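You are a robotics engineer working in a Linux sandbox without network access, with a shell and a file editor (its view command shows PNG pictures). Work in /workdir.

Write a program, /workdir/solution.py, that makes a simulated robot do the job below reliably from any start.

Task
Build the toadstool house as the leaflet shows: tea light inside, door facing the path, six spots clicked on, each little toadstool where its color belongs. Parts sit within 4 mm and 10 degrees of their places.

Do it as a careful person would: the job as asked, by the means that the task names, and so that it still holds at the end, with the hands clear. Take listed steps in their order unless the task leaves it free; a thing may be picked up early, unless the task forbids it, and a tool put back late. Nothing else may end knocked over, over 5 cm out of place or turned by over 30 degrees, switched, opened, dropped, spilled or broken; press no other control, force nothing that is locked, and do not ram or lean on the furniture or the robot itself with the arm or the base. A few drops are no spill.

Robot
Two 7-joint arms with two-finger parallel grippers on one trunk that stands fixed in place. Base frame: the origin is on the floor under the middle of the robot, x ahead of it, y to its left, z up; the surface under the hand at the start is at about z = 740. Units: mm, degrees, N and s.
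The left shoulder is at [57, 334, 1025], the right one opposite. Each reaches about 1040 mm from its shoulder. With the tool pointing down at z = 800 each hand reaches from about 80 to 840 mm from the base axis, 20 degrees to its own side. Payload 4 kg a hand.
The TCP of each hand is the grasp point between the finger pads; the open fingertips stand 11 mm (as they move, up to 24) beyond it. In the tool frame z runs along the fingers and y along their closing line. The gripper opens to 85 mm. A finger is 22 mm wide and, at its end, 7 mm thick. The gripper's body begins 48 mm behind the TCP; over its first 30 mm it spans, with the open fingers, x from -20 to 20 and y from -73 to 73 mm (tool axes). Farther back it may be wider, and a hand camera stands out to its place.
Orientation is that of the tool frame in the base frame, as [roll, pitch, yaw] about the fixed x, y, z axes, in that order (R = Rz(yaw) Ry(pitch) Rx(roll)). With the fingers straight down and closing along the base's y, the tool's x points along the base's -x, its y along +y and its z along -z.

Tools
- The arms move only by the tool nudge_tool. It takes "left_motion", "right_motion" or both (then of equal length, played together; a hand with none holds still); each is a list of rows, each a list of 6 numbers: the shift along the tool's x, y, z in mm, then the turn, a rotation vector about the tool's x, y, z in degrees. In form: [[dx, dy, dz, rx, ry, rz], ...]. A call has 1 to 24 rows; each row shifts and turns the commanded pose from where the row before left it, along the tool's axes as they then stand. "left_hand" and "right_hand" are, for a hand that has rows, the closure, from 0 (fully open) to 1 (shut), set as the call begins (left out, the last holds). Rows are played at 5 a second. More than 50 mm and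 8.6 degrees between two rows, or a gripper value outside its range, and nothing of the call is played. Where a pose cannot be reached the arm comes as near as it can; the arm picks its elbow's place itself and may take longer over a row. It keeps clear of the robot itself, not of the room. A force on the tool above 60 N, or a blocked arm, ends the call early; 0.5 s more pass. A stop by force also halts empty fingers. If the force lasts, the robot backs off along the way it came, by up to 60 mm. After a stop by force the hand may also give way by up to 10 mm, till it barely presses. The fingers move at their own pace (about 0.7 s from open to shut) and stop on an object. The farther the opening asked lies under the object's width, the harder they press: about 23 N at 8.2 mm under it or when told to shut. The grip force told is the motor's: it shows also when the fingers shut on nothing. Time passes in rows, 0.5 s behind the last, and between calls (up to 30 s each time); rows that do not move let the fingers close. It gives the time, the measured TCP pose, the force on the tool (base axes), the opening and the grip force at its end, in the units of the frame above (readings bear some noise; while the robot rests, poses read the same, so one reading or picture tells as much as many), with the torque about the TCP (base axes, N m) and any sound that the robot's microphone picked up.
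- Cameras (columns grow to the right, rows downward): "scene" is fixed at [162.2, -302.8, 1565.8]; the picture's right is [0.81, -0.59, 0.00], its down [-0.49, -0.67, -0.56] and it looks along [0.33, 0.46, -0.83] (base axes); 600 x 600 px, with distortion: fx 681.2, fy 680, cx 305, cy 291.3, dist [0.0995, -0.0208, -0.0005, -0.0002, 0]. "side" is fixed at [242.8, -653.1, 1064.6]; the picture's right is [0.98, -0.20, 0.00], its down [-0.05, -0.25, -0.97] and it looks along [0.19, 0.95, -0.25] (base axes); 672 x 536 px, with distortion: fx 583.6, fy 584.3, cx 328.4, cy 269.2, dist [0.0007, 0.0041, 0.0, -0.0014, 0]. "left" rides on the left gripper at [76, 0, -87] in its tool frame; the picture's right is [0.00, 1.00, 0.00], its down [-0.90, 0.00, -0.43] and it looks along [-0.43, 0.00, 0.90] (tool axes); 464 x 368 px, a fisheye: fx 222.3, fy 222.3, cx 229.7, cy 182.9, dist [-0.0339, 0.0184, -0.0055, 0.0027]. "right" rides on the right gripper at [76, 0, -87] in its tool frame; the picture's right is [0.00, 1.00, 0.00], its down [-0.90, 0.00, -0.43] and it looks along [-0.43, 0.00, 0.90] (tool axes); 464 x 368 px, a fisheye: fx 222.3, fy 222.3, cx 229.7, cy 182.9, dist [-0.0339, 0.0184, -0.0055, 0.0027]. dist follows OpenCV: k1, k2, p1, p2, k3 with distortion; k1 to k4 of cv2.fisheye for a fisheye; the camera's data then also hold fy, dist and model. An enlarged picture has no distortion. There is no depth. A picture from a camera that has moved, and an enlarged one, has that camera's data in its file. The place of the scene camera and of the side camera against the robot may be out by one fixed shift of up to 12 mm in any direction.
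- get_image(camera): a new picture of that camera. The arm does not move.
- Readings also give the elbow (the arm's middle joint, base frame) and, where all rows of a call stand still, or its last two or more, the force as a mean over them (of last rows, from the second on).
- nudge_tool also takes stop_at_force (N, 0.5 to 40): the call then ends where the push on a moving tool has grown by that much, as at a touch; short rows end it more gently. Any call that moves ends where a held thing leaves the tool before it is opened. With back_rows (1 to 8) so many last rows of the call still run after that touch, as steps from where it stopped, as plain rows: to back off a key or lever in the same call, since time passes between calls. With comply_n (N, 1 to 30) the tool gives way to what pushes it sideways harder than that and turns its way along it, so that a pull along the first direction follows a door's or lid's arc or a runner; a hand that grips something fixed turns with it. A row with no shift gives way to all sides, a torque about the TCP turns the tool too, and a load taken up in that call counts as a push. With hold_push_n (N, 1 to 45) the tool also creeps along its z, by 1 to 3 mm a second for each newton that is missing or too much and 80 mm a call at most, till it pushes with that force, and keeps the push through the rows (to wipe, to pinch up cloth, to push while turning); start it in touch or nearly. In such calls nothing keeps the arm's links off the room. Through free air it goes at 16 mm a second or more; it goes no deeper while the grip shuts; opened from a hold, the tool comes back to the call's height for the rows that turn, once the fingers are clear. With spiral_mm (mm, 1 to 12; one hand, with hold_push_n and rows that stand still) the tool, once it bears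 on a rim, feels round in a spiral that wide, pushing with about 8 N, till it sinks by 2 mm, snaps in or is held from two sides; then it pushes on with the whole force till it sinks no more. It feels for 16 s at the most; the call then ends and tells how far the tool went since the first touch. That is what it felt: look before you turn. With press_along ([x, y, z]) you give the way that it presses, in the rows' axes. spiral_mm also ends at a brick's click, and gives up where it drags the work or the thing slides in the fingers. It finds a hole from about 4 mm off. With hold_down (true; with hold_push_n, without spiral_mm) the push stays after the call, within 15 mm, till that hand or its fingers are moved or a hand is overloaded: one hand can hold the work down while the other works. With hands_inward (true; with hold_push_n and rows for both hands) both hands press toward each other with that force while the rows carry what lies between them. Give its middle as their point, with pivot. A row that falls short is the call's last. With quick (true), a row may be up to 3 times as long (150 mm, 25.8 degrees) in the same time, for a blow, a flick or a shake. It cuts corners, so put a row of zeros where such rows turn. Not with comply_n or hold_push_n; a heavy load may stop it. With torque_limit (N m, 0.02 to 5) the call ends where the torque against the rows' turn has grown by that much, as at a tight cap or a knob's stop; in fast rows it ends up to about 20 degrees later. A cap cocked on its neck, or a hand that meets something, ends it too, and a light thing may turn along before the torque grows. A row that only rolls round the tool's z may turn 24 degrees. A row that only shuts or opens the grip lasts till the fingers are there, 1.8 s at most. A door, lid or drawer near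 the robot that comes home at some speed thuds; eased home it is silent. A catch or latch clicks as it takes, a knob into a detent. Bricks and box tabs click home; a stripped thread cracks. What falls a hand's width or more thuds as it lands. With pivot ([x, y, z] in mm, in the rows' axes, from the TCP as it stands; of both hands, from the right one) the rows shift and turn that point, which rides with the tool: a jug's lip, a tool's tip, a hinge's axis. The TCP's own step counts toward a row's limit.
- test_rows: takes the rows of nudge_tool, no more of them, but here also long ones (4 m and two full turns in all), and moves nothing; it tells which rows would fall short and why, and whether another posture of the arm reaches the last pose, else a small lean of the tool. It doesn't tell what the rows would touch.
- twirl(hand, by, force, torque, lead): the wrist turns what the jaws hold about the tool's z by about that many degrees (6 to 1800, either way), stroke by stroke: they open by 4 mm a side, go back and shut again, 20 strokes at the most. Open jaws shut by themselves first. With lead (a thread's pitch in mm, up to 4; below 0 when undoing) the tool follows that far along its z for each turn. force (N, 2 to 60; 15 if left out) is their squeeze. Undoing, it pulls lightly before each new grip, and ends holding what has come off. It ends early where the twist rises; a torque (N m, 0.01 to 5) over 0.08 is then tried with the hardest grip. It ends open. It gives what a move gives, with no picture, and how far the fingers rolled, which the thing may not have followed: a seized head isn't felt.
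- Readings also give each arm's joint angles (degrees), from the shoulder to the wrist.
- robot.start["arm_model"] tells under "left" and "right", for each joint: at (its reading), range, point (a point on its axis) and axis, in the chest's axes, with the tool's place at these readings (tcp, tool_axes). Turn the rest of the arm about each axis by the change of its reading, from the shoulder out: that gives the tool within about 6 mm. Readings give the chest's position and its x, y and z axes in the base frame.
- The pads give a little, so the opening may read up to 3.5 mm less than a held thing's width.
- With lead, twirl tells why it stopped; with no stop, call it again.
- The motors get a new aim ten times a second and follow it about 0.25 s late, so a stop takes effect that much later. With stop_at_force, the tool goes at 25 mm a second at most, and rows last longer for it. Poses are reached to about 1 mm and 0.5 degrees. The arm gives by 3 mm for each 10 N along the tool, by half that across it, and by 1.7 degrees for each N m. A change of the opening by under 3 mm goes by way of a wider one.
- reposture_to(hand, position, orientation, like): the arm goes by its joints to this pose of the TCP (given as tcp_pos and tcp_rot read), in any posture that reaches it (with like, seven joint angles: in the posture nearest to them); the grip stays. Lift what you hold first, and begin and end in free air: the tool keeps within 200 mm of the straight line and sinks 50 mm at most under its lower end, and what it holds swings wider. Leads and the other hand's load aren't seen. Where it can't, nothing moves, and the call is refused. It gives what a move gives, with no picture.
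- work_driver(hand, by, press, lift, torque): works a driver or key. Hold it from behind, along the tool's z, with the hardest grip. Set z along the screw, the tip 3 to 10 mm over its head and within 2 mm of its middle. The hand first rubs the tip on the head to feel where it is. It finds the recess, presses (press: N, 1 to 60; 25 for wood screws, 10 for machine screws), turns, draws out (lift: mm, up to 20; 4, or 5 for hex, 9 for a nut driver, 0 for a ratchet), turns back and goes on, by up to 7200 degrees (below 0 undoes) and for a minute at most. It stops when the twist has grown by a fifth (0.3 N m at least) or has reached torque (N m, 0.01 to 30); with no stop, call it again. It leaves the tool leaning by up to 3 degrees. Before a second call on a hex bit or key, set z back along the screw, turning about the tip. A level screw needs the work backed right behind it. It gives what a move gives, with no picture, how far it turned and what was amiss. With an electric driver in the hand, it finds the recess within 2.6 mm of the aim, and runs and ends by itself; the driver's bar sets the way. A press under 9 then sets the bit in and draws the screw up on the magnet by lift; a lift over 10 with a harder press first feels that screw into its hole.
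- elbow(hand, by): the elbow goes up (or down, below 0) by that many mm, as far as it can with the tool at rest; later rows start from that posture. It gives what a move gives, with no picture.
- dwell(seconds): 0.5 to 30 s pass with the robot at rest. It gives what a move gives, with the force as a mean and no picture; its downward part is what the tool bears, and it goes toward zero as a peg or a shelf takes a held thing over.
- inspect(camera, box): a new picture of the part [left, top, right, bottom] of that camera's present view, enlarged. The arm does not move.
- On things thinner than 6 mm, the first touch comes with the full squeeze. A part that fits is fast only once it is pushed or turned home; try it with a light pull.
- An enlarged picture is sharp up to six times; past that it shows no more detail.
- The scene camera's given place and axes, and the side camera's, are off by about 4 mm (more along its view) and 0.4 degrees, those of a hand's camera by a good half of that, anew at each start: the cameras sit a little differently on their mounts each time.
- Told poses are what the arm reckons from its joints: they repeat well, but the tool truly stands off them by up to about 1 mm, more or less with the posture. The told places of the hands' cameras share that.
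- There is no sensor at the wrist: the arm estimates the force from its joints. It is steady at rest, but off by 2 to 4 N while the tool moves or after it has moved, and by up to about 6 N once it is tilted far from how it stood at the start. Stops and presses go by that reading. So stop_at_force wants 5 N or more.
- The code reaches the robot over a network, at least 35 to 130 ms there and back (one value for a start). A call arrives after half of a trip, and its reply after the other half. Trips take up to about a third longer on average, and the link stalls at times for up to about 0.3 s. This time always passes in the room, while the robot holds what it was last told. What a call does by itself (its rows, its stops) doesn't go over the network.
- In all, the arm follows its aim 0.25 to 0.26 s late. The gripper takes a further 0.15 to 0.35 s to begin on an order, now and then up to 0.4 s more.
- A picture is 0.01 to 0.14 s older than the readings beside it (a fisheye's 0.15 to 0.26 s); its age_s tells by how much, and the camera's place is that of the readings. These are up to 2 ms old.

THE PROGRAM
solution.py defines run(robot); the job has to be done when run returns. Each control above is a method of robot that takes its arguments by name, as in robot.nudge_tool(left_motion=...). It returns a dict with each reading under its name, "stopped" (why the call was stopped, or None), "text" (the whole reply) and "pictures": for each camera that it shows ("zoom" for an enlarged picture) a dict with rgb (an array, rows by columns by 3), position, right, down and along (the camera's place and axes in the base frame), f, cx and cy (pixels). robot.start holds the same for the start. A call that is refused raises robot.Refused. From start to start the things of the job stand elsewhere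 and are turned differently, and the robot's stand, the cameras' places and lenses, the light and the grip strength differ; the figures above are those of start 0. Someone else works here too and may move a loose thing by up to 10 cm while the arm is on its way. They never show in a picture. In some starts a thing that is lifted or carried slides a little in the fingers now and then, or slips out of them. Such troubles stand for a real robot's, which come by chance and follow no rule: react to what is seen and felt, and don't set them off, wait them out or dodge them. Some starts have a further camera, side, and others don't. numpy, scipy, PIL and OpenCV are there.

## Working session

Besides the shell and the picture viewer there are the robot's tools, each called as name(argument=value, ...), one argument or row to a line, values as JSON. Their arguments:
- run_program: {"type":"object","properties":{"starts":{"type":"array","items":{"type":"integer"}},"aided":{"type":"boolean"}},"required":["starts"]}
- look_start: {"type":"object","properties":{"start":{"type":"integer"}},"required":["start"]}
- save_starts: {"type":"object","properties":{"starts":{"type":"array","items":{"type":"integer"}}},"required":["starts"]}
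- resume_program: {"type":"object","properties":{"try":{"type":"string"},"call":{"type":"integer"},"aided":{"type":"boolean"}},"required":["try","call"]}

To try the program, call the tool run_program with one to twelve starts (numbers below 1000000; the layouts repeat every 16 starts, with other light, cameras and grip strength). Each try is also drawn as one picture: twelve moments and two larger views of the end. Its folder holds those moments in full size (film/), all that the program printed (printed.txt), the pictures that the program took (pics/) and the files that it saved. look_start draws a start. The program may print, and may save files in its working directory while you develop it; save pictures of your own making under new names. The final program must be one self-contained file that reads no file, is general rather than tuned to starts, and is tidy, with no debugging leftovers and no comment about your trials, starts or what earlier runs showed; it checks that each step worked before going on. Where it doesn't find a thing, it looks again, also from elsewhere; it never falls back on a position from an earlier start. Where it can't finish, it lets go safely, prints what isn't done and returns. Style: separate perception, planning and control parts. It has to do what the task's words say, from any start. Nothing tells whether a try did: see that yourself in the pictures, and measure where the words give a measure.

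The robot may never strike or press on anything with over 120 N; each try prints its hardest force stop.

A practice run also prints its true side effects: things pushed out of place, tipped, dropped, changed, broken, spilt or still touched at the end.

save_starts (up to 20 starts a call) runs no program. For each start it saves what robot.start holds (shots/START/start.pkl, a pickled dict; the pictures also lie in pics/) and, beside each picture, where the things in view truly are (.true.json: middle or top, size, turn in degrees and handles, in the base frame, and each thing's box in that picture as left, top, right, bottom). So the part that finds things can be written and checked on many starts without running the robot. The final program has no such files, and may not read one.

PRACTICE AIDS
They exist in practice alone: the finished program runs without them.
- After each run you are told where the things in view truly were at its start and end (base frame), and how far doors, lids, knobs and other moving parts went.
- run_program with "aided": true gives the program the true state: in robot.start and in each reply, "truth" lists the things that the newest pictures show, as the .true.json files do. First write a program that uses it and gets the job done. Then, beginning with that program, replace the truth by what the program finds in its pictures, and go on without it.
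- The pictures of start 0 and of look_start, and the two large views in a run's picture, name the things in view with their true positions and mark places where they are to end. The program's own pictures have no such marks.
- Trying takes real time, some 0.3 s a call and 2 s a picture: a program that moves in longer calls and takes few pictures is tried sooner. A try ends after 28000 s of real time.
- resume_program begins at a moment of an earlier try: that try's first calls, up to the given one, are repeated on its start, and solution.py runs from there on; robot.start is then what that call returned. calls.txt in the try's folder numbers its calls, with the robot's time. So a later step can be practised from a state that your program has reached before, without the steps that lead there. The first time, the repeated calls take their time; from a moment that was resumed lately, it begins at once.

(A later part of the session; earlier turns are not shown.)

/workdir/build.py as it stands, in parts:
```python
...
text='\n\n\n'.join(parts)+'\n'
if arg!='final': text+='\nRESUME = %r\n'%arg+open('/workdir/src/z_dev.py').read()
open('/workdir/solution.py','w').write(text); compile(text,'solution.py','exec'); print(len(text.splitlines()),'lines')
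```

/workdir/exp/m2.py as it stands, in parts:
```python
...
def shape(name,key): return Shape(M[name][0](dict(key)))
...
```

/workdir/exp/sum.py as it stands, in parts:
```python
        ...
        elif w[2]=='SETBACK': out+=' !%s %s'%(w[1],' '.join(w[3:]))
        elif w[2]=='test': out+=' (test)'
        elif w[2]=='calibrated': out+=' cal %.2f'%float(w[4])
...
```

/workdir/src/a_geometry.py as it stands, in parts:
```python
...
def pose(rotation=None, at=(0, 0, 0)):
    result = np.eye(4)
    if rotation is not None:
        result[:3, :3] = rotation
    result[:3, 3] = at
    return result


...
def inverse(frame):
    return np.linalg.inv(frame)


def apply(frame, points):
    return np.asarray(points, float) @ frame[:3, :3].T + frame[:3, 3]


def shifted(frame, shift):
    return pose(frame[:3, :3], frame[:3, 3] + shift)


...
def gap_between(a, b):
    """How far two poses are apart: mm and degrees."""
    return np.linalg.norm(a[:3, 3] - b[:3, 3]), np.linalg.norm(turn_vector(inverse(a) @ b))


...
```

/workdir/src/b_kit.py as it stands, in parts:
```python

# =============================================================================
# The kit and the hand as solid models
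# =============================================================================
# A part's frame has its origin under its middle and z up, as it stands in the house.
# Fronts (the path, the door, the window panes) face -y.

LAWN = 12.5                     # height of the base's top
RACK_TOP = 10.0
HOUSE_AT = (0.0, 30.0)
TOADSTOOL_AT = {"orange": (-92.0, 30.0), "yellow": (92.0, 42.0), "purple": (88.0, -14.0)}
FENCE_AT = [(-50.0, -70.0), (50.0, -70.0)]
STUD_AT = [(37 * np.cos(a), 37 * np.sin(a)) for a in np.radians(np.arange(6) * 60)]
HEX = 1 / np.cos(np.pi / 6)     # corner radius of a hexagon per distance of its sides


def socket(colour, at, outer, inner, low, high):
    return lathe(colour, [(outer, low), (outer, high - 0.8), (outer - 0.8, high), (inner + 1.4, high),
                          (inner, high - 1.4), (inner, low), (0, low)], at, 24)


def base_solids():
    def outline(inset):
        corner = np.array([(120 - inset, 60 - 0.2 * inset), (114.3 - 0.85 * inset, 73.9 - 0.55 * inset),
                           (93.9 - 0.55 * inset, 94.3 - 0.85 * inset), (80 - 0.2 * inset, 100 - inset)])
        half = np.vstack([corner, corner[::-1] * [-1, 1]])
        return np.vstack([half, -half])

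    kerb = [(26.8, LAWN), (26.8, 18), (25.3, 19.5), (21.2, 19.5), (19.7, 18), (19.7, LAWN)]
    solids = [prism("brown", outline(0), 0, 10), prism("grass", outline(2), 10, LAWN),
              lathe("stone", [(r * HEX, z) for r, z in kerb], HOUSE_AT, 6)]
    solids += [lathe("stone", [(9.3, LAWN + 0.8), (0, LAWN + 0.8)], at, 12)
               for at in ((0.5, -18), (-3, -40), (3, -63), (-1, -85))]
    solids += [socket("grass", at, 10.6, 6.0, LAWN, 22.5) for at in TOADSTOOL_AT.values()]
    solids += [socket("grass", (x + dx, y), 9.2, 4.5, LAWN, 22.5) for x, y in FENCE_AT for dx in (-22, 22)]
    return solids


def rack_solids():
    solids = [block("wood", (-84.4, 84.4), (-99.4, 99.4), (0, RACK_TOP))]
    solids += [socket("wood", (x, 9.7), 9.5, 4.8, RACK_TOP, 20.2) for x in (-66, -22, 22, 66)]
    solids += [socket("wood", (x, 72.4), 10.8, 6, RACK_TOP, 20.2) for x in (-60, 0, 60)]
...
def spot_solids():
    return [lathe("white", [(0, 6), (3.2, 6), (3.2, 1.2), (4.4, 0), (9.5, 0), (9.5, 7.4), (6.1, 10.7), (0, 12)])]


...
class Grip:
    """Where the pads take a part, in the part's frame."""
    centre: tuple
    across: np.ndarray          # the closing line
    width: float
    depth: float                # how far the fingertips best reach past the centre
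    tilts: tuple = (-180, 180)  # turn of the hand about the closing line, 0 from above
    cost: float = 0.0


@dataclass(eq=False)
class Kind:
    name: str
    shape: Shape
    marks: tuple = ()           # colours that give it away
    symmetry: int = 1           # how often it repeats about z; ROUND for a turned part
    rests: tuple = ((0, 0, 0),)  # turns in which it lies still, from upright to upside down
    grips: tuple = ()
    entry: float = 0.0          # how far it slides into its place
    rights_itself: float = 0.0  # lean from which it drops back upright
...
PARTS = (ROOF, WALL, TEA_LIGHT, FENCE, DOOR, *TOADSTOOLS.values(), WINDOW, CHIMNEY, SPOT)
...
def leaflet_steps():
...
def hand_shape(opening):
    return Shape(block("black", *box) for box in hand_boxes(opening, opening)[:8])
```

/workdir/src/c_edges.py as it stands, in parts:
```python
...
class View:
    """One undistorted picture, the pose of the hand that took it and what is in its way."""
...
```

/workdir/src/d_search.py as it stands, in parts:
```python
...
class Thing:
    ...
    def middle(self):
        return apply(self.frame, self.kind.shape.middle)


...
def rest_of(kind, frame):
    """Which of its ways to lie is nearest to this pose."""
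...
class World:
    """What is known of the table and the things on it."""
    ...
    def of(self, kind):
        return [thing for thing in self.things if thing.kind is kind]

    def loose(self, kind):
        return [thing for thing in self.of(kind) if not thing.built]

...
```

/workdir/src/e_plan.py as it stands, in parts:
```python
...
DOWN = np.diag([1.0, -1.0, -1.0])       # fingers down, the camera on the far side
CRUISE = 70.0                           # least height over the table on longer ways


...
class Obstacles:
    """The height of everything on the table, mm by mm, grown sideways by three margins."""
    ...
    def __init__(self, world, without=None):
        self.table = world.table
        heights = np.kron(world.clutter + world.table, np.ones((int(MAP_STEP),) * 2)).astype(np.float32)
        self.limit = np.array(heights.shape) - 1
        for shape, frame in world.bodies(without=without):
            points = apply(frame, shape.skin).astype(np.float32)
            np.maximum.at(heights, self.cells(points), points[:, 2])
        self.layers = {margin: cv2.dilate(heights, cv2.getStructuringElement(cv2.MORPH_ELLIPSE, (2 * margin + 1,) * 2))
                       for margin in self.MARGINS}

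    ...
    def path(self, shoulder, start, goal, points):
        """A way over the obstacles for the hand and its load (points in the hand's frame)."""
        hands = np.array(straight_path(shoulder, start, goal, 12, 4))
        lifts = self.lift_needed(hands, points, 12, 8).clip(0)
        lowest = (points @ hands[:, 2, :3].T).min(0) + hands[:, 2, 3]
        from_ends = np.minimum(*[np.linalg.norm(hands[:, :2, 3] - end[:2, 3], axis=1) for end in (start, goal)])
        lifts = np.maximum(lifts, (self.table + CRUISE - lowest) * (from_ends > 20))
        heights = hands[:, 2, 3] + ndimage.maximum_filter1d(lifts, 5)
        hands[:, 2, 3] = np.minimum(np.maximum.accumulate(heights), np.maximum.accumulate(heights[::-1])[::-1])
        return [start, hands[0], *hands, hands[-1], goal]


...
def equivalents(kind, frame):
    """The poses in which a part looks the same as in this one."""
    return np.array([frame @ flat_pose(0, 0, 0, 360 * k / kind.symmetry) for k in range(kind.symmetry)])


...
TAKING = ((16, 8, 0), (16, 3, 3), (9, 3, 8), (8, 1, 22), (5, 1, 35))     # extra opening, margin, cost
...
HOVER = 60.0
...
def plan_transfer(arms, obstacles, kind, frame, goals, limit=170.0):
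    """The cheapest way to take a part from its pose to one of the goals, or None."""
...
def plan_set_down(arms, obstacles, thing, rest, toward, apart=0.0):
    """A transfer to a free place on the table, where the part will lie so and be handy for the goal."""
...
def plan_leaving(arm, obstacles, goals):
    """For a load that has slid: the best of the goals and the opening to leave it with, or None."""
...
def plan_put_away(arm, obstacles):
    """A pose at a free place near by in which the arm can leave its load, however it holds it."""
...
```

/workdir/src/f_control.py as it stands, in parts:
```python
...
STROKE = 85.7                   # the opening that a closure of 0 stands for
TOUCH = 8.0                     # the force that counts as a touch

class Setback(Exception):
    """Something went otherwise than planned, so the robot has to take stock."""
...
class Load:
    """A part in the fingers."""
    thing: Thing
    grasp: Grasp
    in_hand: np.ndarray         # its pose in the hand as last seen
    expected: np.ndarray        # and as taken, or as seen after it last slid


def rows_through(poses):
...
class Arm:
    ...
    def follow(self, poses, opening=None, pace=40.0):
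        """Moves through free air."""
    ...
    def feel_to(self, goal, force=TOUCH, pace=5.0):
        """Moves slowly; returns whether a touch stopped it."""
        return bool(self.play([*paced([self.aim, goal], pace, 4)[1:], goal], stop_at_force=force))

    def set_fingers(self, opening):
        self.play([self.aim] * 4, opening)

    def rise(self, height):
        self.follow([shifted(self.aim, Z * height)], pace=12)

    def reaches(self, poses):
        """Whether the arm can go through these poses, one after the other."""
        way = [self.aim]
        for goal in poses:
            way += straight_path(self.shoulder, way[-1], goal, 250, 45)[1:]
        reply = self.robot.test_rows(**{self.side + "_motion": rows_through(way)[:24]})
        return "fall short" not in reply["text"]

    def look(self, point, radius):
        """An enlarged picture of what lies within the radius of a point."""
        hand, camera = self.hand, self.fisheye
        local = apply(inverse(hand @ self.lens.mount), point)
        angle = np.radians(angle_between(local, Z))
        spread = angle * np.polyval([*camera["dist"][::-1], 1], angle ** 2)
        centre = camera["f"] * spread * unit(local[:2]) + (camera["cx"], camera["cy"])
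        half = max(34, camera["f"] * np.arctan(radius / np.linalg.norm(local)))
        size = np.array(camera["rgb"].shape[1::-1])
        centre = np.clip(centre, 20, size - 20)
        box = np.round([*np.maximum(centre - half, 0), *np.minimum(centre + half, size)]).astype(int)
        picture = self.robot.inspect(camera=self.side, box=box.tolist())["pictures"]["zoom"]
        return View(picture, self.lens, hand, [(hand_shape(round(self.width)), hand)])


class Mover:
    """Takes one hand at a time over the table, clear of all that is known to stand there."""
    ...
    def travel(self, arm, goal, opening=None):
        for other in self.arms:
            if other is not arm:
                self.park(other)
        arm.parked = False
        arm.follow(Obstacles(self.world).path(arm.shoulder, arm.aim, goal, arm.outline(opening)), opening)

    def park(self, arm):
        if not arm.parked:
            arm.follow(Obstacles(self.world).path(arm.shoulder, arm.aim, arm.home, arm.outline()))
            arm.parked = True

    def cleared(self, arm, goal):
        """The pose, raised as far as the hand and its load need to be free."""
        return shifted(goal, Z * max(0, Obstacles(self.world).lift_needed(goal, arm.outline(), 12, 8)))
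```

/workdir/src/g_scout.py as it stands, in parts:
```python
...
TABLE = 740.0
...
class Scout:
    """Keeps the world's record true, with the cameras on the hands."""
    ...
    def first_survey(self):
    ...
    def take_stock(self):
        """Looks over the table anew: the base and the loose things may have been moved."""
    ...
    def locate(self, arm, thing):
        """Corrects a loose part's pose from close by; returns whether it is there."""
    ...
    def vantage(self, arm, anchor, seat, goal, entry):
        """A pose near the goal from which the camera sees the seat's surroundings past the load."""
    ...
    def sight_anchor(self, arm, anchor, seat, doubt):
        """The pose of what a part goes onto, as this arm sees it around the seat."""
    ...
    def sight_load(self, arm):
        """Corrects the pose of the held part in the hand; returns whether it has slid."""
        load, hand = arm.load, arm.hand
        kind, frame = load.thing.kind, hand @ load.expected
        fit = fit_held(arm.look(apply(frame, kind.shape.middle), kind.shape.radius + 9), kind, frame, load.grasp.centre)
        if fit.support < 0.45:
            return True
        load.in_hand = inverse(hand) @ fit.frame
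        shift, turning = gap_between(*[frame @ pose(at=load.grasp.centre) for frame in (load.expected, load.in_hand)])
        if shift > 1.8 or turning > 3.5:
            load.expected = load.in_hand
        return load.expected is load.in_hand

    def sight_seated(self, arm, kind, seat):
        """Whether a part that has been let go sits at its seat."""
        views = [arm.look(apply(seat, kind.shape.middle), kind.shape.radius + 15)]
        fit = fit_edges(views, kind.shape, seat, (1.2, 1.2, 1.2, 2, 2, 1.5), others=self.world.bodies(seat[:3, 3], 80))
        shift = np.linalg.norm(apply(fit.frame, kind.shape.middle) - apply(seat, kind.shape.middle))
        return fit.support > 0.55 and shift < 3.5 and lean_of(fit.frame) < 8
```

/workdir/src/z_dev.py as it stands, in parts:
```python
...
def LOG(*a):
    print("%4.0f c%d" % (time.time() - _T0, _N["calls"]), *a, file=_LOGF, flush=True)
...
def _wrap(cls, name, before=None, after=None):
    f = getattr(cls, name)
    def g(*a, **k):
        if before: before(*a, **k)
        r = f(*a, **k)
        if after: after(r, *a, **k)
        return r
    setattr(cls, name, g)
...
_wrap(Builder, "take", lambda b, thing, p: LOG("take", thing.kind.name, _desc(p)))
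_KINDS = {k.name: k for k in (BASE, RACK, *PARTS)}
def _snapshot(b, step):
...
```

```bash
cd /workdir && python3 - <<'EOF'
def sub(f,a,b):
    s=open(f).read(); assert s.count(a)==1,(f,a,s.count(a)); open(f,'w').write(s.replace(a,b))
sub('src/b_kit.py','(9.5, 0), (9.5, 7.4), (6.1, 10.7), (0, 12)','(9.62, 0), (9.62, 7.4), (6.2, 10.7), (0, 12)')
c='src/f_control.py'
sub(c,'''        return View(picture, self.lens, hand, [(hand_shape(round(self.width)), hand)])''',
'''        return View(picture, self.lens, hand, [(hand_shape(max(0, round(self.width) - PAD_GIVE)), hand)])''')
sub(c,'''TOUCH = 8.0  ''','''PAD_GIVE = 2                    # how far a held part sinks into the two pads
TOUCH = 8.0  ''')
sub(c,'''        for other in self.arms:
            if other is not arm:
                self.park(other)
        arm.parked = False
        arm.follow(Obstacles(self.world).path(arm.shoulder, arm.aim, goal, arm.outline(opening)), opening)
''','''        self.make_way(arm)
        arm.parked = False
        way = Obstacles(self.world).path(arm.shoulder, arm.aim, goal, arm.outline(opening))
        arm.follow(way, opening, 20 if arm.load else 40)

    def make_way(self, arm):
        for other in self.arms:
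            if other is not arm:
                self.park(other)
''')
e='src/e_plan.py'
sub(e,'''CRUISE = 70.0                           # least height over the table on longer ways
''','')
sub(e,'''        self.limit = np.array(heights.shape) - 1
''','''        self.limit = np.array(heights.shape) - 1
        tallest = max((thing.kind.shape.corners[:, 2].max() for thing in world.things if thing.kind in PARTS
                       and not thing.built), default=30 if world.things else 62)
        self.cruise = world.table + max(tallest, 30) + 8       # over any loose part, wherever it has been put
''')
sub(e,'(self.table + CRUISE - lowest)','(self.cruise - lowest)')
sub(e,'''    cost: float


TAKING''','''    cost: float

    @property
    def taking(self):
        return self.start @ self.grasp.hand

    @property
    def leaving(self):
        return self.goal @ self.grasp.hand


TAKING''')
g='src/g_scout.py'
sub(g,'''        """Corrects the pose of the held part in the hand; returns whether it has slid."""''',
'''        """Corrects the pose of the held part in the hand; returns whether it could be made out."""''')
sub(g,'''        if fit.support < 0.45:
            return True
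        load.in_hand = inverse(hand) @ fit.frame
        shift, turning = gap_between(*[frame @ pose(at=load.grasp.centre) for frame in (load.expected, load.in_hand)])
        if shift > 1.8 or turning > 3.5:
            load.expected = load.in_hand
        return load.expected is load.in_hand
''','''        load.in_hand = inverse(hand) @ fit.frame
        shift, turning = gap_between(*[frame @ pose(at=load.grasp.centre) for frame in (load.expected, load.in_hand)])
        if shift > 1.8 or turning > 3.5:
            load.expected, load.slid = load.in_hand, True
        return fit.support > 0.5
''')
sub(c,'''    expected: np.ndarray        # and as taken, or as seen after it last slid
''','''    expected: np.ndarray        # and as taken, or as seen after it last slid
    slid: bool = False
''')
open('src/h_job.py','w').write('''

# =============================================================================
# The job
# =============================================================================

def close_by(a, b):
    shift, turning = gap_between(a, b)
    return shift < 12 and turning < 20


class Builder:
    def __init__(self, robot):
        self.world = World(TABLE)
        self.mover = Mover(robot, self.world)
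        self.scout = Scout(self.mover, self.world)
        self.todo = leaflet_steps()

    def seat_of(self, step):
        return self.world.of(step.onto)[0].frame @ step.seat

    def plan_direct(self, step, thing):
        goals = equivalents(step.kind, self.seat_of(step))
        return plan_transfer(self.mover.arms, Obstacles(self.world, thing), step.kind, thing.frame, goals, 100)

    def plan_aside(self, step, thing):
        obstacles = Obstacles(self.world, thing)
        for rest in range(thing.rest + 1):
            transfer = plan_set_down(self.mover.arms, obstacles, thing, rest, self.seat_of(step)[:3, 3])
            if transfer:
                return transfer

    def feasible(self, thing, planner):
        """The best transfer of which the robot confirms that it is in reach, if any."""
        for _ in range(8):
            transfer = planner(thing)
            if transfer is None:
                return None
            arm, taking, leaving = transfer.arm, transfer.taking, transfer.leaving
            above = [shifted(hand, Z * HOVER) for hand in (taking, leaving)]
            self.mover.make_way(arm)
            if arm.reaches([above[0], taking, above[0], above[1], leaving]):
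                return transfer
            arm.refused.append(leaving if arm.reaches([above[0], taking]) else taking)

    def approach(self, thing, planner):
        """Brings a hand over a part, looks at it there and returns the transfer for it, if any."""
        transfer = self.feasible(thing, planner)
        for _ in range(3):
            if transfer is None:
                break
            self.mover.travel(transfer.arm, shifted(transfer.taking, Z * HOVER), transfer.opening)
            if not self.scout.locate(transfer.arm, thing):
                raise Setback(f"the {thing.kind.name} is not where it was")
            earlier, transfer = transfer, self.feasible(thing, planner)
            if transfer and transfer.arm is earlier.arm and close_by(transfer.taking, earlier.taking):
                break
        return transfer

    def take(self, thing, transfer):
        arm, grasp, hand = transfer.arm, transfer.grasp, transfer.taking
        if not close_by(arm.aim, shifted(hand, Z * HOVER)):
            self.mover.travel(arm, shifted(hand, Z * HOVER), transfer.opening)
        arm.follow([shifted(hand, Z * HOVER), shifted(hand, Z * 35)], transfer.opening, 15)
        if not arm.feel_to(hand):
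            arm.set_fingers(0)
        if not max(1.2, grasp.width - 4) < arm.width < grasp.width + 3:
            arm.set_fingers(max(transfer.opening, arm.width + 4))
            arm.rise(HOVER)
            raise Setback(f"the fingers did not get hold of the {thing.kind.name}")
        miss = apply(inverse(arm.hand) @ transfer.start, grasp.centre) - apply(inverse(grasp.hand), grasp.centre)
        self.world.things.remove(thing)
        in_hand = shifted(inverse(grasp.hand), miss * (1, 0, 1))
        arm.load = Load(thing, grasp, in_hand, in_hand)
        if arm.feel_to(shifted(arm.aim, Z * 20), 15):
            self.let_go(arm, transfer.opening)
            raise Setback(f"the {thing.kind.name} does not come free")

    def let_go(self, arm, opening):
        arm.load = None
        arm.set_fingers(opening)
        arm.rise(HOVER)

    def set_down(self, arm, goal=None):
        """Leaves the load on the table: in that pose if given and the grip allows, else as best it can."""
        load = arm.load
        for _ in range(3):
            if goal is None or load.slid:
                goal, load.slid = plan_put_away(arm, Obstacles(self.world)), False
            self.mover.travel(arm, self.mover.cleared(arm, shifted(goal @ inverse(load.in_hand), Z * 15)))
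            self.scout.sight_load(arm)
            if not load.slid:
                break
        hand = goal @ inverse(load.in_hand)
        arm.follow([shifted(hand, Z * (arm.aim[2, 3] - hand[2, 3]))])
        arm.feel_to(shifted(hand, -Z * 4), 6, 3)
        self.let_go(arm, arm.width + 7)
        self.world.things.append(Thing(load.thing.kind, goal, rest_of(load.thing.kind, goal), load.thing.quality))

    def press_home(self, arm, step, goal):
        """Lowers the load into its seat; returns whether it went all the way."""
        ready = shifted(goal, Z * (step.kind.entry + 5))
        arm.follow([ready])
        arm.sounds = ""
        for force in (TOUCH, 14):
            arm.feel_to(shifted(goal, -Z * (2.5 + 0.3 * force)), force, 3)
            if "snap" in arm.sounds if step.clicks else arm.hand[2, 3] - goal[2, 3] < 2.3:
                return True
        arm.feel_to(ready, 15)
        return False

    def insert(self, step, transfer):
        """Carries the load to its seat, lines it up by sight, lowers it in and checks that it sits.

        Returns False, with the part still in the hand, if it wants a new grip.
        """
        arm, load, kind, anchor = transfer.arm, transfer.arm.load, step.kind, self.world.of(step.onto)[0]
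        seat, release = inverse(anchor.frame) @ transfer.goal, transfer.release
        mouth = transfer.goal[:3, 3] + Z * kind.entry
        self.mover.travel(arm, self.scout.vantage(arm, anchor, mouth, transfer.goal @ inverse(load.in_hand), kind.entry))
        seen = self.scout.sight_anchor(arm, anchor, mouth, 1.5)
        if seen is None:
            raise Setback(f"the {anchor.kind.name} is not where it was")
        for _ in range(6):
            if not self.scout.sight_load(arm):
                return False
            if load.slid:
                leaving = plan_leaving(arm, Obstacles(self.world), equivalents(kind, anchor.frame @ seat))
                if leaving is None:
                    return False
                seat, release, load.slid = inverse(anchor.frame) @ leaving[0], leaving[1], False
            ready = shifted(seen @ seat @ inverse(load.in_hand), Z * (kind.entry + 5))
            if max(gap_between(arm.aim, ready)) > 3:
                self.mover.travel(arm, ready)
                continue
            again = self.scout.sight_anchor(arm, anchor, mouth, 0.5)
            seen = seen if again is None else again
            if self.press_home(arm, step, seen @ seat @ inverse(load.in_hand)):
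                break
        else:
            return False
        self.let_go(arm, release)
        if "pop" in arm.sounds or not self.scout.sight_seated(arm, kind, anchor.frame @ seat):
            raise Setback(f"the {kind.name} does not sit in its place")
        self.world.things.append(Thing(kind, anchor.frame @ seat, built=True))
        return True

    def move_aside(self, thing, planner):
        transfer = self.approach(thing, planner)
        if transfer:
            self.take(thing, transfer)
            self.set_down(transfer.arm, transfer.goal)
        return transfer is not None

    def make_room(self, thing):
        """Moves away a loose part that stands too near for the fingers."""
        def apart(other):
            return np.linalg.norm(other.middle[:2] - thing.middle[:2]) - other.kind.shape.radius

        def planner(other):
            return plan_set_down(self.mover.arms, Obstacles(self.world, other), other, other.rest, other.middle, 60)

        neighbours = [other for other in self.world.things if other.kind in PARTS and not other.built and other is not thing]
        return any(self.move_aside(other, planner) for other in sorted(neighbours, key=apart) if apart(other) < 70)

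    def build(self, step):
        """Does one step: in one go if it can, else after setting a part down more handily."""
        for arm in self.mover.arms:
            arm.refused.clear()
        for _ in range(7):
            things = sorted(self.world.loose(step.kind), key=lambda thing: -thing.quality)
            if not things:
                raise Setback(f"no {step.kind.name} is in sight")
            plans = [self.plan_direct(step, thing) for thing in things]
            thing = things[np.argmin([plan.cost - 100 * min(thing.quality, 0.75) if plan else np.inf
                                      for thing, plan in zip(things, plans)])]
            transfer = self.approach(thing, functools.partial(self.plan_direct, step))
            if transfer:
                self.take(thing, transfer)
                if self.insert(step, transfer):
                    return
                self.set_down(transfer.arm)
            elif not (self.move_aside(thing, functools.partial(self.plan_aside, step)) or self.make_room(thing)):
                break
        raise Setback(f"no way was found to put in the {step.kind.name}")

    def empty_hands(self):
        for arm in self.mover.arms:
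            if arm.load:
                self.set_down(arm)

    def work(self):
        if not self.world.things:
            self.scout.first_survey()
        setbacks = 0
        while self.todo and setbacks < 3:
            try:
                if setbacks:
                    self.empty_hands()
                    self.scout.take_stock()
                self.build(self.todo[0])
                self.todo.pop(0)
                setbacks = 0
            except Setback as setback:
                print(f"Setback: {setback}.")
                setbacks += 1
        self.empty_hands()
        for arm in self.mover.arms:
            self.mover.park(arm)
        if self.todo:
            print("Not done:", ", ".join(step.kind.name for step in self.todo))


def run(robot):
    Builder(robot).work()
''')
sub('src/z_dev.py','''_KINDS = {k.name''','''_wrap(Builder, "set_down", lambda b, arm, goal=None: LOG("SETDOWN", goal is not None))
_KINDS = {k.name''')
sub('exp/sum.py',"""        elif w[2]=='test'""","""        elif w[2]=='SETDOWN': out+=' down'+w[3][0]
        elif w[2]=='Traceback': out+=' TRACEBACK'
        elif w[2]=='test'""")
sub(e,'''        tallest = max((thing.kind.shape.corners[:, 2].max() for thing in world.things if thing.kind in PARTS
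                       and not thing.built), default=30 if world.things else 62)
        self.cruise = world.table + max(tallest, 30) + 8       # over any loose part, wherever it has been put
''','''        unbuilt = [kind for kind in PARTS if sum(thing.built for thing in world.of(kind)) < kind.count]
        tallest = max((kind.shape.corners[:, 2].max() for kind in unbuilt), default=0)
        self.cruise = world.table + tallest + 8         # over any loose part, wherever it has been put
''')
EOF
python3 build.py
```

```text
1854 lines
```

run_program(
  starts=[4,5,6,7,8,9,10,11],
)

```text
start 4: the program ran to its end; ended at 702 s after 428 calls; force stops 0; side effects: none; picture: runs/012_start4/film.png
truly, at the start (base frame, mm): garden base middle [504.0, 67.0, 751.0], turned -4.0 degrees; battery tea light middle [537.0, 229.0, 758.0], turned 178.0 degrees; house wall middle [455.0, 319.0, 771.0], turned 149.0 degrees; door panel middle [603.0, -88.0, 776.0], turned -89.0 degrees; window panel middle [657.0, 71.0, 757.0], turned -76.0 degrees; window panel middle [447.0, -168.0, 757.0], turned 84.0 degrees; toadstool roof middle [692.0, 289.0, 768.0], turned 70.0 degrees; chimney middle [493.0, -217.0, 761.0], turned 130.0 degrees; little toadstool middle [698.0, -5.0, 763.0], turned -39.0 degrees; little toadstool middle [500.0, -160.0, 760.0], turned -31.0 degrees; little toadstool middle [777.0, 41.0, 758.0], turned -94.0 degrees; picket fence middle [674.0, -113.0, 772.0], turned -89.0 degrees; picket fence middle [675.0, -201.0, 772.0], turned -89.0 degrees; roof spot middle [485.0, -278.0, 746.0], turned 21.0 degrees; roof spot middle [402.0, -211.0, 746.0], turned 29.0 degrees; roof spot middle [410.0, -276.0, 746.0], turned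 144.0 degrees
truly, at the end (base frame, mm): garden base middle [504.0, 67.0, 751.0], turned -4.0 degrees; battery tea light middle [507.0, 96.0, 770.0], turned 175.0 degrees; house wall middle [507.0, 96.0, 783.0], turned -4.0 degrees; door panel middle [504.0, 66.0, 787.0], turned -4.0 degrees; window panel middle [479.0, 83.0, 797.0], turned -64.0 degrees; window panel middle [532.0, 79.0, 797.0], turned 56.0 degrees; toadstool roof middle [508.0, 96.0, 836.0], turned 56.0 degrees; chimney middle [508.0, 97.0, 870.0], turned 155.0 degrees; little toadstool middle [415.0, 104.0, 775.0], turned -44.0 degrees; little toadstool middle [599.0, 101.0, 772.0], turned -34.0 degrees; little toadstool middle [591.0, 47.0, 770.0], turned -24.0 degrees; picket fence middle [549.0, -6.0, 774.0], turned -4.0 degrees; picket fence middle [450.0, 1.0, 774.0], turned -4.0 degrees; roof spot middle [523.0, 63.0, 851.0], turned 61.0 degrees; roof spot middle [487.0, 66.0, 851.0], turned -6.0 degrees; roof spot middle [544.0, 93.0, 851.0], turned 93.0 degrees
time 1273 calls 428

start 5: the program ran to its end; ended at 749 s after 457 calls; force stops 0; side effects: none; picture: runs/012_start5/film.png
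truly, at the start (base frame, mm): garden base middle [589.0, 109.0, 751.0], turned 81.0 degrees; battery tea light middle [372.0, 74.0, 758.0], turned 147.0 degrees; house wall middle [331.0, 284.0, 771.0], turned -117.0 degrees; door panel middle [465.0, -71.0, 776.0], turned -90.0 degrees; window panel middle [393.0, -166.0, 752.0], turned 87.0 degrees; window panel middle [290.0, -40.0, 757.0], turned -38.0 degrees; toadstool roof middle [553.0, 342.0, 768.0], turned -65.0 degrees; chimney middle [380.0, -282.0, 761.0], turned 159.0 degrees; little toadstool middle [582.0, -96.0, 773.0], turned 0.0 degrees; little toadstool middle [412.0, 179.0, 760.0], turned 42.0 degrees; little toadstool middle [426.0, -21.0, 758.0], turned -8.0 degrees; picket fence middle [535.0, -96.0, 772.0], turned -90.0 degrees; picket fence middle [535.0, -184.0, 772.0], turned -90.0 degrees; roof spot middle [341.0, -121.0, 746.0], turned -94.0 degrees; roof spot middle [647.0, -269.0, 746.0], turned 25.0 degrees; roof spot middle [396.0, -272.0, 746.0], turned -77.0 degrees
truly, at the end (base frame, mm): garden base middle [589.0, 109.0, 751.0], turned 81.0 degrees; battery tea light middle [560.0, 113.0, 770.0], turned 152.0 degrees; house wall middle [560.0, 114.0, 783.0], turned 81.0 degrees; door panel middle [591.0, 109.0, 787.0], turned 81.0 degrees; window panel middle [571.0, 86.0, 797.0], turned 21.0 degrees; window panel middle [580.0, 138.0, 797.0], turned 141.0 degrees; toadstool roof middle [561.0, 114.0, 836.0], turned -99.0 degrees; chimney middle [561.0, 114.0, 870.0], turned 152.0 degrees; little toadstool middle [545.0, 23.0, 775.0], turned -84.0 degrees; little toadstool middle [563.0, 207.0, 772.0], turned 93.0 degrees; little toadstool middle [618.0, 194.0, 770.0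], turned 58.0 degrees; picket fence middle [666.0, 147.0, 774.0], turned -99.0 degrees; picket fence middle [651.0, 49.0, 774.0], turned -100.0 degrees; roof spot middle [527.0, 101.0, 851.0], turned -26.0 degrees; roof spot middle [596.0, 128.0, 851.0], turned 45.0 degrees; roof spot middle [567.0, 151.0, 851.0], turned -85.0 degrees
time 1326 calls 457

start 6: the program ran to its end; ended at 825 s after 482 calls; force stops 0; side effects: none; picture: runs/012_start6/film.png
truly, at the start (base frame, mm): garden base middle [659.0, 193.0, 751.0], turned -94.0 degrees; battery tea light middle [593.0, 516.0, 758.0], turned -18.0 degrees; house wall middle [506.0, 437.0, 771.0], turned -113.0 degrees; door panel middle [615.0, 29.0, 776.0], turned -90.0 degrees; window panel middle [437.0, -104.0, 746.0], turned -179.0 degrees; window panel middle [535.0, -128.0, 757.0], turned -24.0 degrees; toadstool roof middle [743.0, 426.0, 768.0], turned 128.0 degrees; chimney middle [481.0, 2.0, 761.0], turned -176.0 degrees; little toadstool middle [628.0, -148.0, 763.0], turned 27.0 degrees; little toadstool middle [837.0, 169.0, 760.0], turned -55.0 degrees; little toadstool middle [472.0, 73.0, 758.0], turned -70.0 degrees; picket fence middle [685.0, 4.0, 772.0], turned -90.0 degrees; picket fence middle [685.0, -84.0, 772.0], turned -90.0 degrees; roof spot middle [539.0, -85.0, 746.0], turned -147.0 degrees; roof spot middle [443.0, -61.0, 746.0], turned 15.0 degrees; roof spot middle [494.0, -162.0, 746.0], turned 68.0 degrees
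truly, at the end (base frame, mm): garden base middle [659.0, 193.0, 751.0], turned -94.0 degrees; battery tea light middle [689.0, 191.0, 770.0], turned -112.0 degrees; house wall middle [689.0, 190.0, 783.0], turned -93.0 degrees; door panel middle [659.0, 193.0, 787.0], turned -93.0 degrees; window panel middle [676.0, 218.0, 797.0], turned -153.0 degrees; window panel middle [673.0, 165.0, 797.0], turned -33.0 degrees; toadstool roof middle [690.0, 190.0, 836.0], turned 147.0 degrees; chimney middle [690.0, 190.0, 870.0], turned -163.0 degrees; little toadstool middle [695.0, 282.0, 775.0], turned 7.0 degrees; little toadstool middle [695.0, 98.0, 772.0], turned 1.0 degrees; little toadstool middle [639.0, 105.0, 770.0], turned -149.0 degrees; picket fence middle [593.0, 248.0, 774.0], turned -94.0 degrees; picket fence middle [585.0, 149.0, 774.0], turned 86.0 degrees; roof spot middle [721.0, 170.0, 851.0], turned -119.0 degrees; roof spot middle [688.0, 153.0, 851.0], turned 13.0 degrees; roof spot middle [692.0, 227.0, 851.0], turned 37.0 degrees
Setback: no window is in sight.
time 1443 calls 482

start 7: the program ran to its end; ended at 745 s after 464 calls; force stops 0; side effects: none; picture: runs/012_start7/film.png
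truly, at the start (base frame, mm): garden base middle [393.0, 254.0, 751.0], turned 88.0 degrees; battery tea light middle [659.0, 351.0, 758.0], turned -133.0 degrees; house wall middle [350.0, 471.0, 771.0], turned 57.0 degrees; door panel middle [465.0, 79.0, 776.0], turned -90.0 degrees; window panel middle [561.0, 148.0, 757.0], turned 110.0 degrees; window panel middle [377.0, 51.0, 757.0], turned 88.0 degrees; toadstool roof middle [607.0, 516.0, 768.0], turned -21.0 degrees; chimney middle [584.0, 201.0, 761.0], turned 63.0 degrees; little toadstool middle [311.0, -115.0, 763.0], turned 52.0 degrees; little toadstool middle [498.0, -100.0, 760.0], turned 48.0 degrees; little toadstool middle [391.0, -56.0, 758.0], turned -35.0 degrees; picket fence middle [535.0, 54.0, 772.0], turned -90.0 degrees; picket fence middle [535.0, -34.0, 772.0], turned -90.0 degrees; roof spot middle [339.0, 89.0, 746.0], turned -96.0 degrees; roof spot middle [286.0, -64.0, 746.0], turned -34.0 degrees; roof spot middle [427.0, -108.0, 746.0], turned 131.0 degrees
truly, at the end (base frame, mm): garden base middle [394.0, 254.0, 751.0], turned 88.0 degrees; battery tea light middle [364.0, 256.0, 770.0], turned 180.0 degrees; house wall middle [364.0, 255.0, 783.0], turned 88.0 degrees; door panel middle [395.0, 253.0, 787.0], turned 88.0 degrees; window panel middle [380.0, 281.0, 797.0], turned 148.0 degrees; window panel middle [379.0, 228.0, 797.0], turned 28.0 degrees; toadstool roof middle [365.0, 255.0, 836.0], turned -33.0 degrees; chimney middle [365.0, 255.0, 870.0], turned 61.0 degrees; little toadstool middle [361.0, 163.0, 775.0], turned 21.0 degrees; little toadstool middle [354.0, 348.0, 772.0], turned 62.0 degrees; little toadstool middle [410.0, 342.0, 770.0],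 turned 24.0 degrees; picket fence middle [465.0, 302.0, 774.0], turned -92.0 degrees; picket fence middle [462.0, 202.0, 774.0], turned -92.0 degrees; roof spot middle [332.0, 238.0, 851.0], turned -99.0 degrees; roof spot middle [363.0, 218.0, 851.0], turned -37.0 degrees; roof spot middle [398.0, 272.0, 851.0], turned -127.0 degrees
Setback: the spot is not where it was.
time 1331 calls 464

start 8: the program ran to its end; ended at 741 s after 418 calls; force stops 0; side effects: none; picture: runs/012_start8/film.png
truly, at the start (base frame, mm): garden base middle [480.0, 86.0, 751.0], turned -89.0 degrees; battery tea light middle [639.0, 206.0, 758.0], turned 94.0 degrees; house wall middle [317.0, 20.0, 771.0], turned -167.0 degrees; door panel middle [465.0, -71.0, 776.0], turned -90.0 degrees; window panel middle [623.0, 36.0, 757.0], turned -96.0 degrees; window panel middle [329.0, -82.0, 757.0], turned 121.0 degrees; toadstool roof middle [528.0, 361.0, 768.0], turned 76.0 degrees; chimney middle [680.0, -178.0, 761.0], turned 38.0 degrees; little toadstool middle [756.0, -163.0, 763.0], turned -74.0 degrees; little toadstool middle [412.0, -274.0, 760.0], turned 0.0 degrees; little toadstool middle [377.0, -140.0, 758.0], turned -113.0 degrees; picket fence middle [535.0, -96.0, 772.0], turned -90.0 degrees; picket fence middle [535.0, -184.0, 772.0], turned -90.0 degrees; roof spot middle [338.0, -191.0, 746.0], turned 87.0 degrees; roof spot middle [292.0, -226.0, 746.0], turned -93.0 degrees; roof spot middle [337.0, -275.0, 746.0], turned 76.0 degrees
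truly, at the end (base frame, mm): garden base middle [480.0, 86.0, 751.0], turned -89.0 degrees; battery tea light middle [511.0, 86.0, 770.0], turned 93.0 degrees; house wall middle [511.0, 87.0, 783.0], turned -87.0 degrees; door panel middle [480.0, 85.0, 787.0], turned -87.0 degrees; window panel middle [497.0, 59.0, 797.0], turned -27.0 degrees; window panel middle [494.0, 112.0, 797.0], turned -148.0 degrees; toadstool roof middle [511.0, 87.0, 836.0], turned 93.0 degrees; chimney middle [680.0, -178.0, 761.0], turned 38.0 degrees; little toadstool middle [756.0, -163.0, 763.0], turned -74.0 degrees; little toadstool middle [412.0, -274.0, 760.0], turned 0.0 degrees; little toadstool middle [377.0, -140.0, 758.0], turned -113.0 degrees; picket fence middle [535.0, -96.0, 772.0], turned -90.0 degrees; picket fence middle [535.0, -184.0, 772.0], turned -90.0 degrees; roof spot middle [480.0, 67.0, 851.0], turned 165.0 degrees; roof spot middle [513.0, 50.0, 851.0], turned -106.0 degrees; roof spot middle [544.0, 70.0, 851.0], turned 137.0 degrees
Setback: a part slipped out of the fingers.
Setback: no way was found to put in the spot.
Setback: no way was found to put in the spot.
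Setback: no way was found to put in the spot.
Not done: spot, chimney, purple toadstool, yellow toadstool, orange toadstool, fence, fence
time 1311 calls 418

start 9: the program ran to its end; ended at 1002 s after 607 calls; force stops 0; side effects: none; picture: runs/012_start9/film.png
truly, at the start (base frame, mm): garden base middle [683.0, 213.0, 751.0], turned -97.0 degrees; battery tea light middle [430.0, 470.0, 758.0], turned -168.0 degrees; house wall middle [469.0, 363.0, 771.0], turned 173.0 degrees; door panel middle [565.0, 29.0, 776.0], turned -90.0 degrees; window panel middle [451.0, -143.0, 757.0], turned -44.0 degrees; window panel middle [622.0, 77.0, 746.0], turned 179.0 degrees; toadstool roof middle [634.0, 446.0, 768.0], turned 50.0 degrees; chimney middle [466.0, 57.0, 761.0], turned -155.0 degrees; little toadstool middle [818.0, -106.0, 763.0], turned -45.0 degrees; little toadstool middle [423.0, 187.0, 760.0], turned 122.0 degrees; little toadstool middle [758.0, -5.0, 758.0], turned 84.0 degrees; picket fence middle [635.0, 4.0, 772.0], turned -90.0 degrees; picket fence middle [635.0, -84.0, 772.0], turned -90.0 degrees; roof spot middle [479.0, -60.0, 746.0], turned 161.0 degrees; roof spot middle [595.0, -169.0, 746.0], turned 146.0 degrees; roof spot middle [411.0, 16.0, 746.0], turned 0.0 degrees
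truly, at the end (base frame, mm): garden base middle [684.0, 211.0, 751.0], turned -97.0 degrees; battery tea light middle [715.0, 208.0, 770.0], turned 92.0 degrees; house wall middle [715.0, 208.0, 783.0], turned -97.0 degrees; door panel middle [684.0, 212.0, 787.0], turned -97.0 degrees; window panel middle [697.0, 183.0, 797.0], turned -37.0 degrees; window panel middle [702.0, 236.0, 797.0], turned -157.0 degrees; toadstool roof middle [715.0, 208.0, 836.0], turned 23.0 degrees; chimney middle [715.0, 208.0, 870.0], turned -146.0 degrees; little toadstool middle [724.0, 299.0, 775.0], turned -98.0 degrees; little toadstool middle [715.0, 114.0, 772.0], turned 118.0 degrees; little toadstool middle [660.0, 125.0, 770.0], turned 131.0 degrees; picket fence middle [620.0, 269.0, 774.0], turned -97.0 degrees; picket fence middle [611.0, 50.0, 752.0], turned 67.0 degrees; roof spot middle [745.0, 186.0, 851.0], turned -161.0 degrees; roof spot middle [719.0, 245.0, 851.0], turned -55.0 degrees; roof spot middle [711.0, 171.0, 851.0], turned -49.0 degrees
Setback: the tea light is not where it was.
Setback: the purple toadstool does not sit in its place.
Setback: a part slipped out of the fingers.
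Setback: no fence is in sight.
Setback: no way was found to put in the fence.
Not done: fence
time 1707 calls 607

start 10: the program ran to its end; ended at 937 s after 557 calls; force stops 0; side effects: none; picture: runs/012_start10/film.png
truly, at the start (base frame, mm): garden base middle [496.0, 104.0, 751.0], turned -90.0 degrees; battery tea light middle [426.0, 334.0, 758.0], turned 123.0 degrees; house wall middle [523.0, 322.0, 771.0], turned -8.0 degrees; door panel middle [479.0, -74.0, 776.0], turned -81.0 degrees; window panel middle [646.0, 91.0, 757.0], turned 166.0 degrees; window panel middle [690.0, -218.0, 746.0], turned 98.0 degrees; toadstool roof middle [679.0, 335.0, 768.0], turned -132.0 degrees; chimney middle [733.0, 15.0, 761.0], turned 52.0 degrees; little toadstool middle [399.0, -166.0, 763.0], turned -170.0 degrees; little toadstool middle [656.0, -75.0, 758.0], turned -16.0 degrees; little toadstool middle [342.0, 5.0, 758.0], turned -152.0 degrees; picket fence middle [553.0, -88.0, 772.0], turned -81.0 degrees; picket fence middle [567.0, -175.0, 772.0], turned -81.0 degrees; roof spot middle [526.0, -265.0, 746.0], turned -67.0 degrees; roof spot middle [344.0, 184.0, 746.0], turned -179.0 degrees; roof spot middle [386.0, -115.0, 746.0], turned -149.0 degrees
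truly, at the end (base frame, mm): garden base middle [497.0, 104.0, 751.0], turned -90.0 degrees; battery tea light middle [527.0, 104.0, 770.0], turned 109.0 degrees; house wall middle [527.0, 103.0, 783.0], turned -90.0 degrees; door panel middle [497.0, 103.0, 787.0], turned -90.0 degrees; window panel middle [512.0, 77.0, 797.0], turned -31.0 degrees; window panel middle [512.0, 129.0, 797.0], turned -150.0 degrees; toadstool roof middle [528.0, 103.0, 836.0], turned -150.0 degrees; chimney middle [529.0, 102.0, 870.0], turned 53.0 degrees; little toadstool middle [528.0, 196.0, 775.0], turned -173.0 degrees; little toadstool middle [538.0, 11.0, 772.0], turned -111.0 degrees; little toadstool middle [482.0, 16.0, 770.0], turned 149.0 degrees; picket fence middle [427.0, 154.0, 774.0], turned -90.0 degrees; picket fence middle [426.0, 54.0, 774.0], turned -90.0 degrees; roof spot middle [560.0, 121.0, 851.0], turned -111.0 degrees; roof spot middle [528.0, 66.0, 851.0], turned 136.0 degrees; roof spot middle [496.0, 121.0, 851.0], turned -134.0 degrees
Setback: the orange toadstool is not where it was.
time 1583 calls 557

start 11: the program ran to its end; ended at 347 s after 170 calls; force stops 0; side effects: none; picture: runs/012_start11/film.png
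truly, at the start (base frame, mm): garden base middle [596.0, 183.0, 751.0], turned -89.0 degrees; battery tea light middle [497.0, 386.0, 758.0], turned 48.0 degrees; house wall middle [399.0, 346.0, 771.0], turned 167.0 degrees; door panel middle [565.0, 29.0, 776.0], turned -90.0 degrees; window panel middle [379.0, 140.0, 757.0], turned -121.0 degrees; window panel middle [468.0, -92.0, 757.0], turned 78.0 degrees; toadstool roof middle [667.0, 438.0, 768.0], turned 54.0 degrees; chimney middle [716.0, 17.0, 771.0], turned -4.0 degrees; little toadstool middle [447.0, -12.0, 763.0], turned -108.0 degrees; little toadstool middle [599.0, -39.0, 770.0], turned 100.0 degrees; little toadstool middle [408.0, 46.0, 758.0], turned 98.0 degrees; picket fence middle [635.0, 4.0, 772.0], turned -90.0 degrees; picket fence middle [635.0, -84.0, 772.0], turned -90.0 degrees; roof spot middle [437.0, 259.0, 746.0], turned -62.0 degrees; roof spot middle [487.0, -147.0, 746.0], turned -105.0 degrees; roof spot middle [676.0, -160.0, 746.0], turned 85.0 degrees
truly, at the end (base frame, mm): garden base middle [596.0, 183.0, 751.0], turned -89.0 degrees; battery tea light middle [627.0, 185.0, 770.0], turned 34.0 degrees; house wall middle [399.0, 346.0, 771.0], turned 167.0 degrees; door panel middle [565.0, 29.0, 776.0], turned -90.0 degrees; window panel middle [379.0, 140.0, 757.0], turned -121.0 degrees; window panel middle [468.0, -92.0, 757.0], turned 78.0 degrees; toadstool roof middle [667.0, 438.0, 768.0], turned 54.0 degrees; chimney middle [716.0, 17.0, 771.0], turned -4.0 degrees; little toadstool middle [447.0, -12.0, 763.0], turned -108.0 degrees; little toadstool middle [599.0, -39.0, 770.0], turned 100.0 degrees; little toadstool middle [408.0, 46.0, 758.0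], turned 98.0 degrees; picket fence middle [635.0, 4.0, 772.0], turned -90.0 degrees; picket fence middle [635.0, -84.0, 772.0], turned -90.0 degrees; roof spot middle [437.0, 259.0, 746.0], turned -62.0 degrees; roof spot middle [487.0, -147.0, 746.0], turned -105.0 degrees; roof spot middle [676.0, -160.0, 746.0], turned 85.0 degrees
Setback: no wall is in sight.
Setback: no wall is in sight.
Setback: no wall is in sight.
Not done: wall, window, window, door, roof, spot, spot, spot, spot, spot, spot, chimney, purple toadstool, yellow toadstool, orange toadstool, fence, fence
time 693 calls 170
```

```bash
cd /workdir
python3 exp/sum.py 012_ | sed 's/ t0\/0//' | awk '/^==/{print;next} /!|\[|P-|down|test|<|r[0-9]/{print}' | cut -c1-330
```

```text
== 012_start10
c133 3 windo: q.94r1 R9 downT q.90r1 R69 t30/60 downT q.90 L21 t10/10 P+-0.4
c221 6 spot: <thud> q.98 L7 P+0.0
c359 13 purpl: q.94 L7 [#84 anchor 0.86 d-1.5,1.0,0.1 r0,-0] P+-0.2
c378 14 yello: q.65r2 L47 t13/13 downT q.71r2 q.78r2 L49 t32/16 downT q.77r1 L69 t44/30 P+0.6
c439 15 orang: q.86X#100 !c442 the orange toadstool is not where it was
c480 15 orang: q.79r1 R69 t14/60 downT q.87 L5 P+-0.2
== 012_start11
c93 1 wall: !c93 no wall is in sight
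c131 1 wall: !c131 no wall is in sight
c169 1 wall: !c169 no wall is in sight
== 012_start4
c93 1 wall: q.86 L6 [#11 anchor 0.54 d-0.2,0.1,-0.1 r0,0] P+-0.0
c191 6 spot: q.98 L10 [#38 anchor 0.87 d1.6,0.1,0.0 r0,0] P+-0.0
c329 13 purpl: q.97 R36 t30/30 [#80 anchor 0.80 d-0.6,1.5,0.2 r-0,-0] P+0.4
== 012_start5
c133 3 windo: q.77r3 L88 t30/60 downT q.93 L18 P+-1.0
c303 11 spot: q.92 R8 downT q.98 L29 t0/0 P+0.1
== 012_start6
c130 3 windo: !c130 no window is in sight
c168 3 windo: q.74r2 R75 t30/60 downT q.93 L18 P+-1.0
c379 13 purpl: q.96 L7 [#82 anchor 0.79 d-2.5,1.7,0.1 r0,-0] P+-0.2
c456 17 fence: (test) (test) q.83 L32 t20/20 P+0.1
== 012_start7
c89 1 wall: q.89 L10 t10/10 [#9 load 0.85 d0.3,0.1,3.2 r-0,2] [#11 anchor 0.60 d-0.0,-0.2,0.1 r-0,-0] P+-0.1
c186 6 spot: q.85X#37 !c189 the spot is not where it was
c366 13 purpl: q.91 L10 [#81 anchor 0.85 d-3.1,1.1,0.4 r-0,0] P+-0.3
c406 15 orang: q.89 L8 [#94 load 0.96 d1.2,0.1,-3.6 r7,-1] P+2.0
c444 17 fence: q.81 L16 [#106 load 0.67 d0.3,0.1,-0.1 r-0,1] P+-0.6
== 012_start8
c131 3 windo: q.90 L20 P-38.8 P+2.2
c156 4 door: q.75 L18 !c165 a part slipped out of the fingers
c203 4 door: q.79 L20 [#29 anchor 0.88 d-0.1,-1.6,-0.3 r-0,-0] P+-0.4
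c342 11 spot: !c342 no way was found to put in the spot
c379 11 spot: !c379 no way was found to put in the spot
c417 11 spot: !c417 no way was found to put in the spot
== 012_start9
c71 0 tea: q.74X#1 !c76 the tea light is not where it was
c173 3 windo: q.89r1 L59 t45/45 downT q.90 L18 P+-1.1
c379 13 purpl: q.97 L30 t20/20 P-14.6 P+-1.3 [#89 seated 1.00 d0.7,-2.3,2.2 r1,2] !c405 the purple toadstool does not sit in its place
c520 17 fence: q.87 L25 t20/20 !c529 a part slipped out of the fingers
c568 17 fence: !c568 no fence is in sight
c606 17 fence: !c606 no way was found to put in the fence
```

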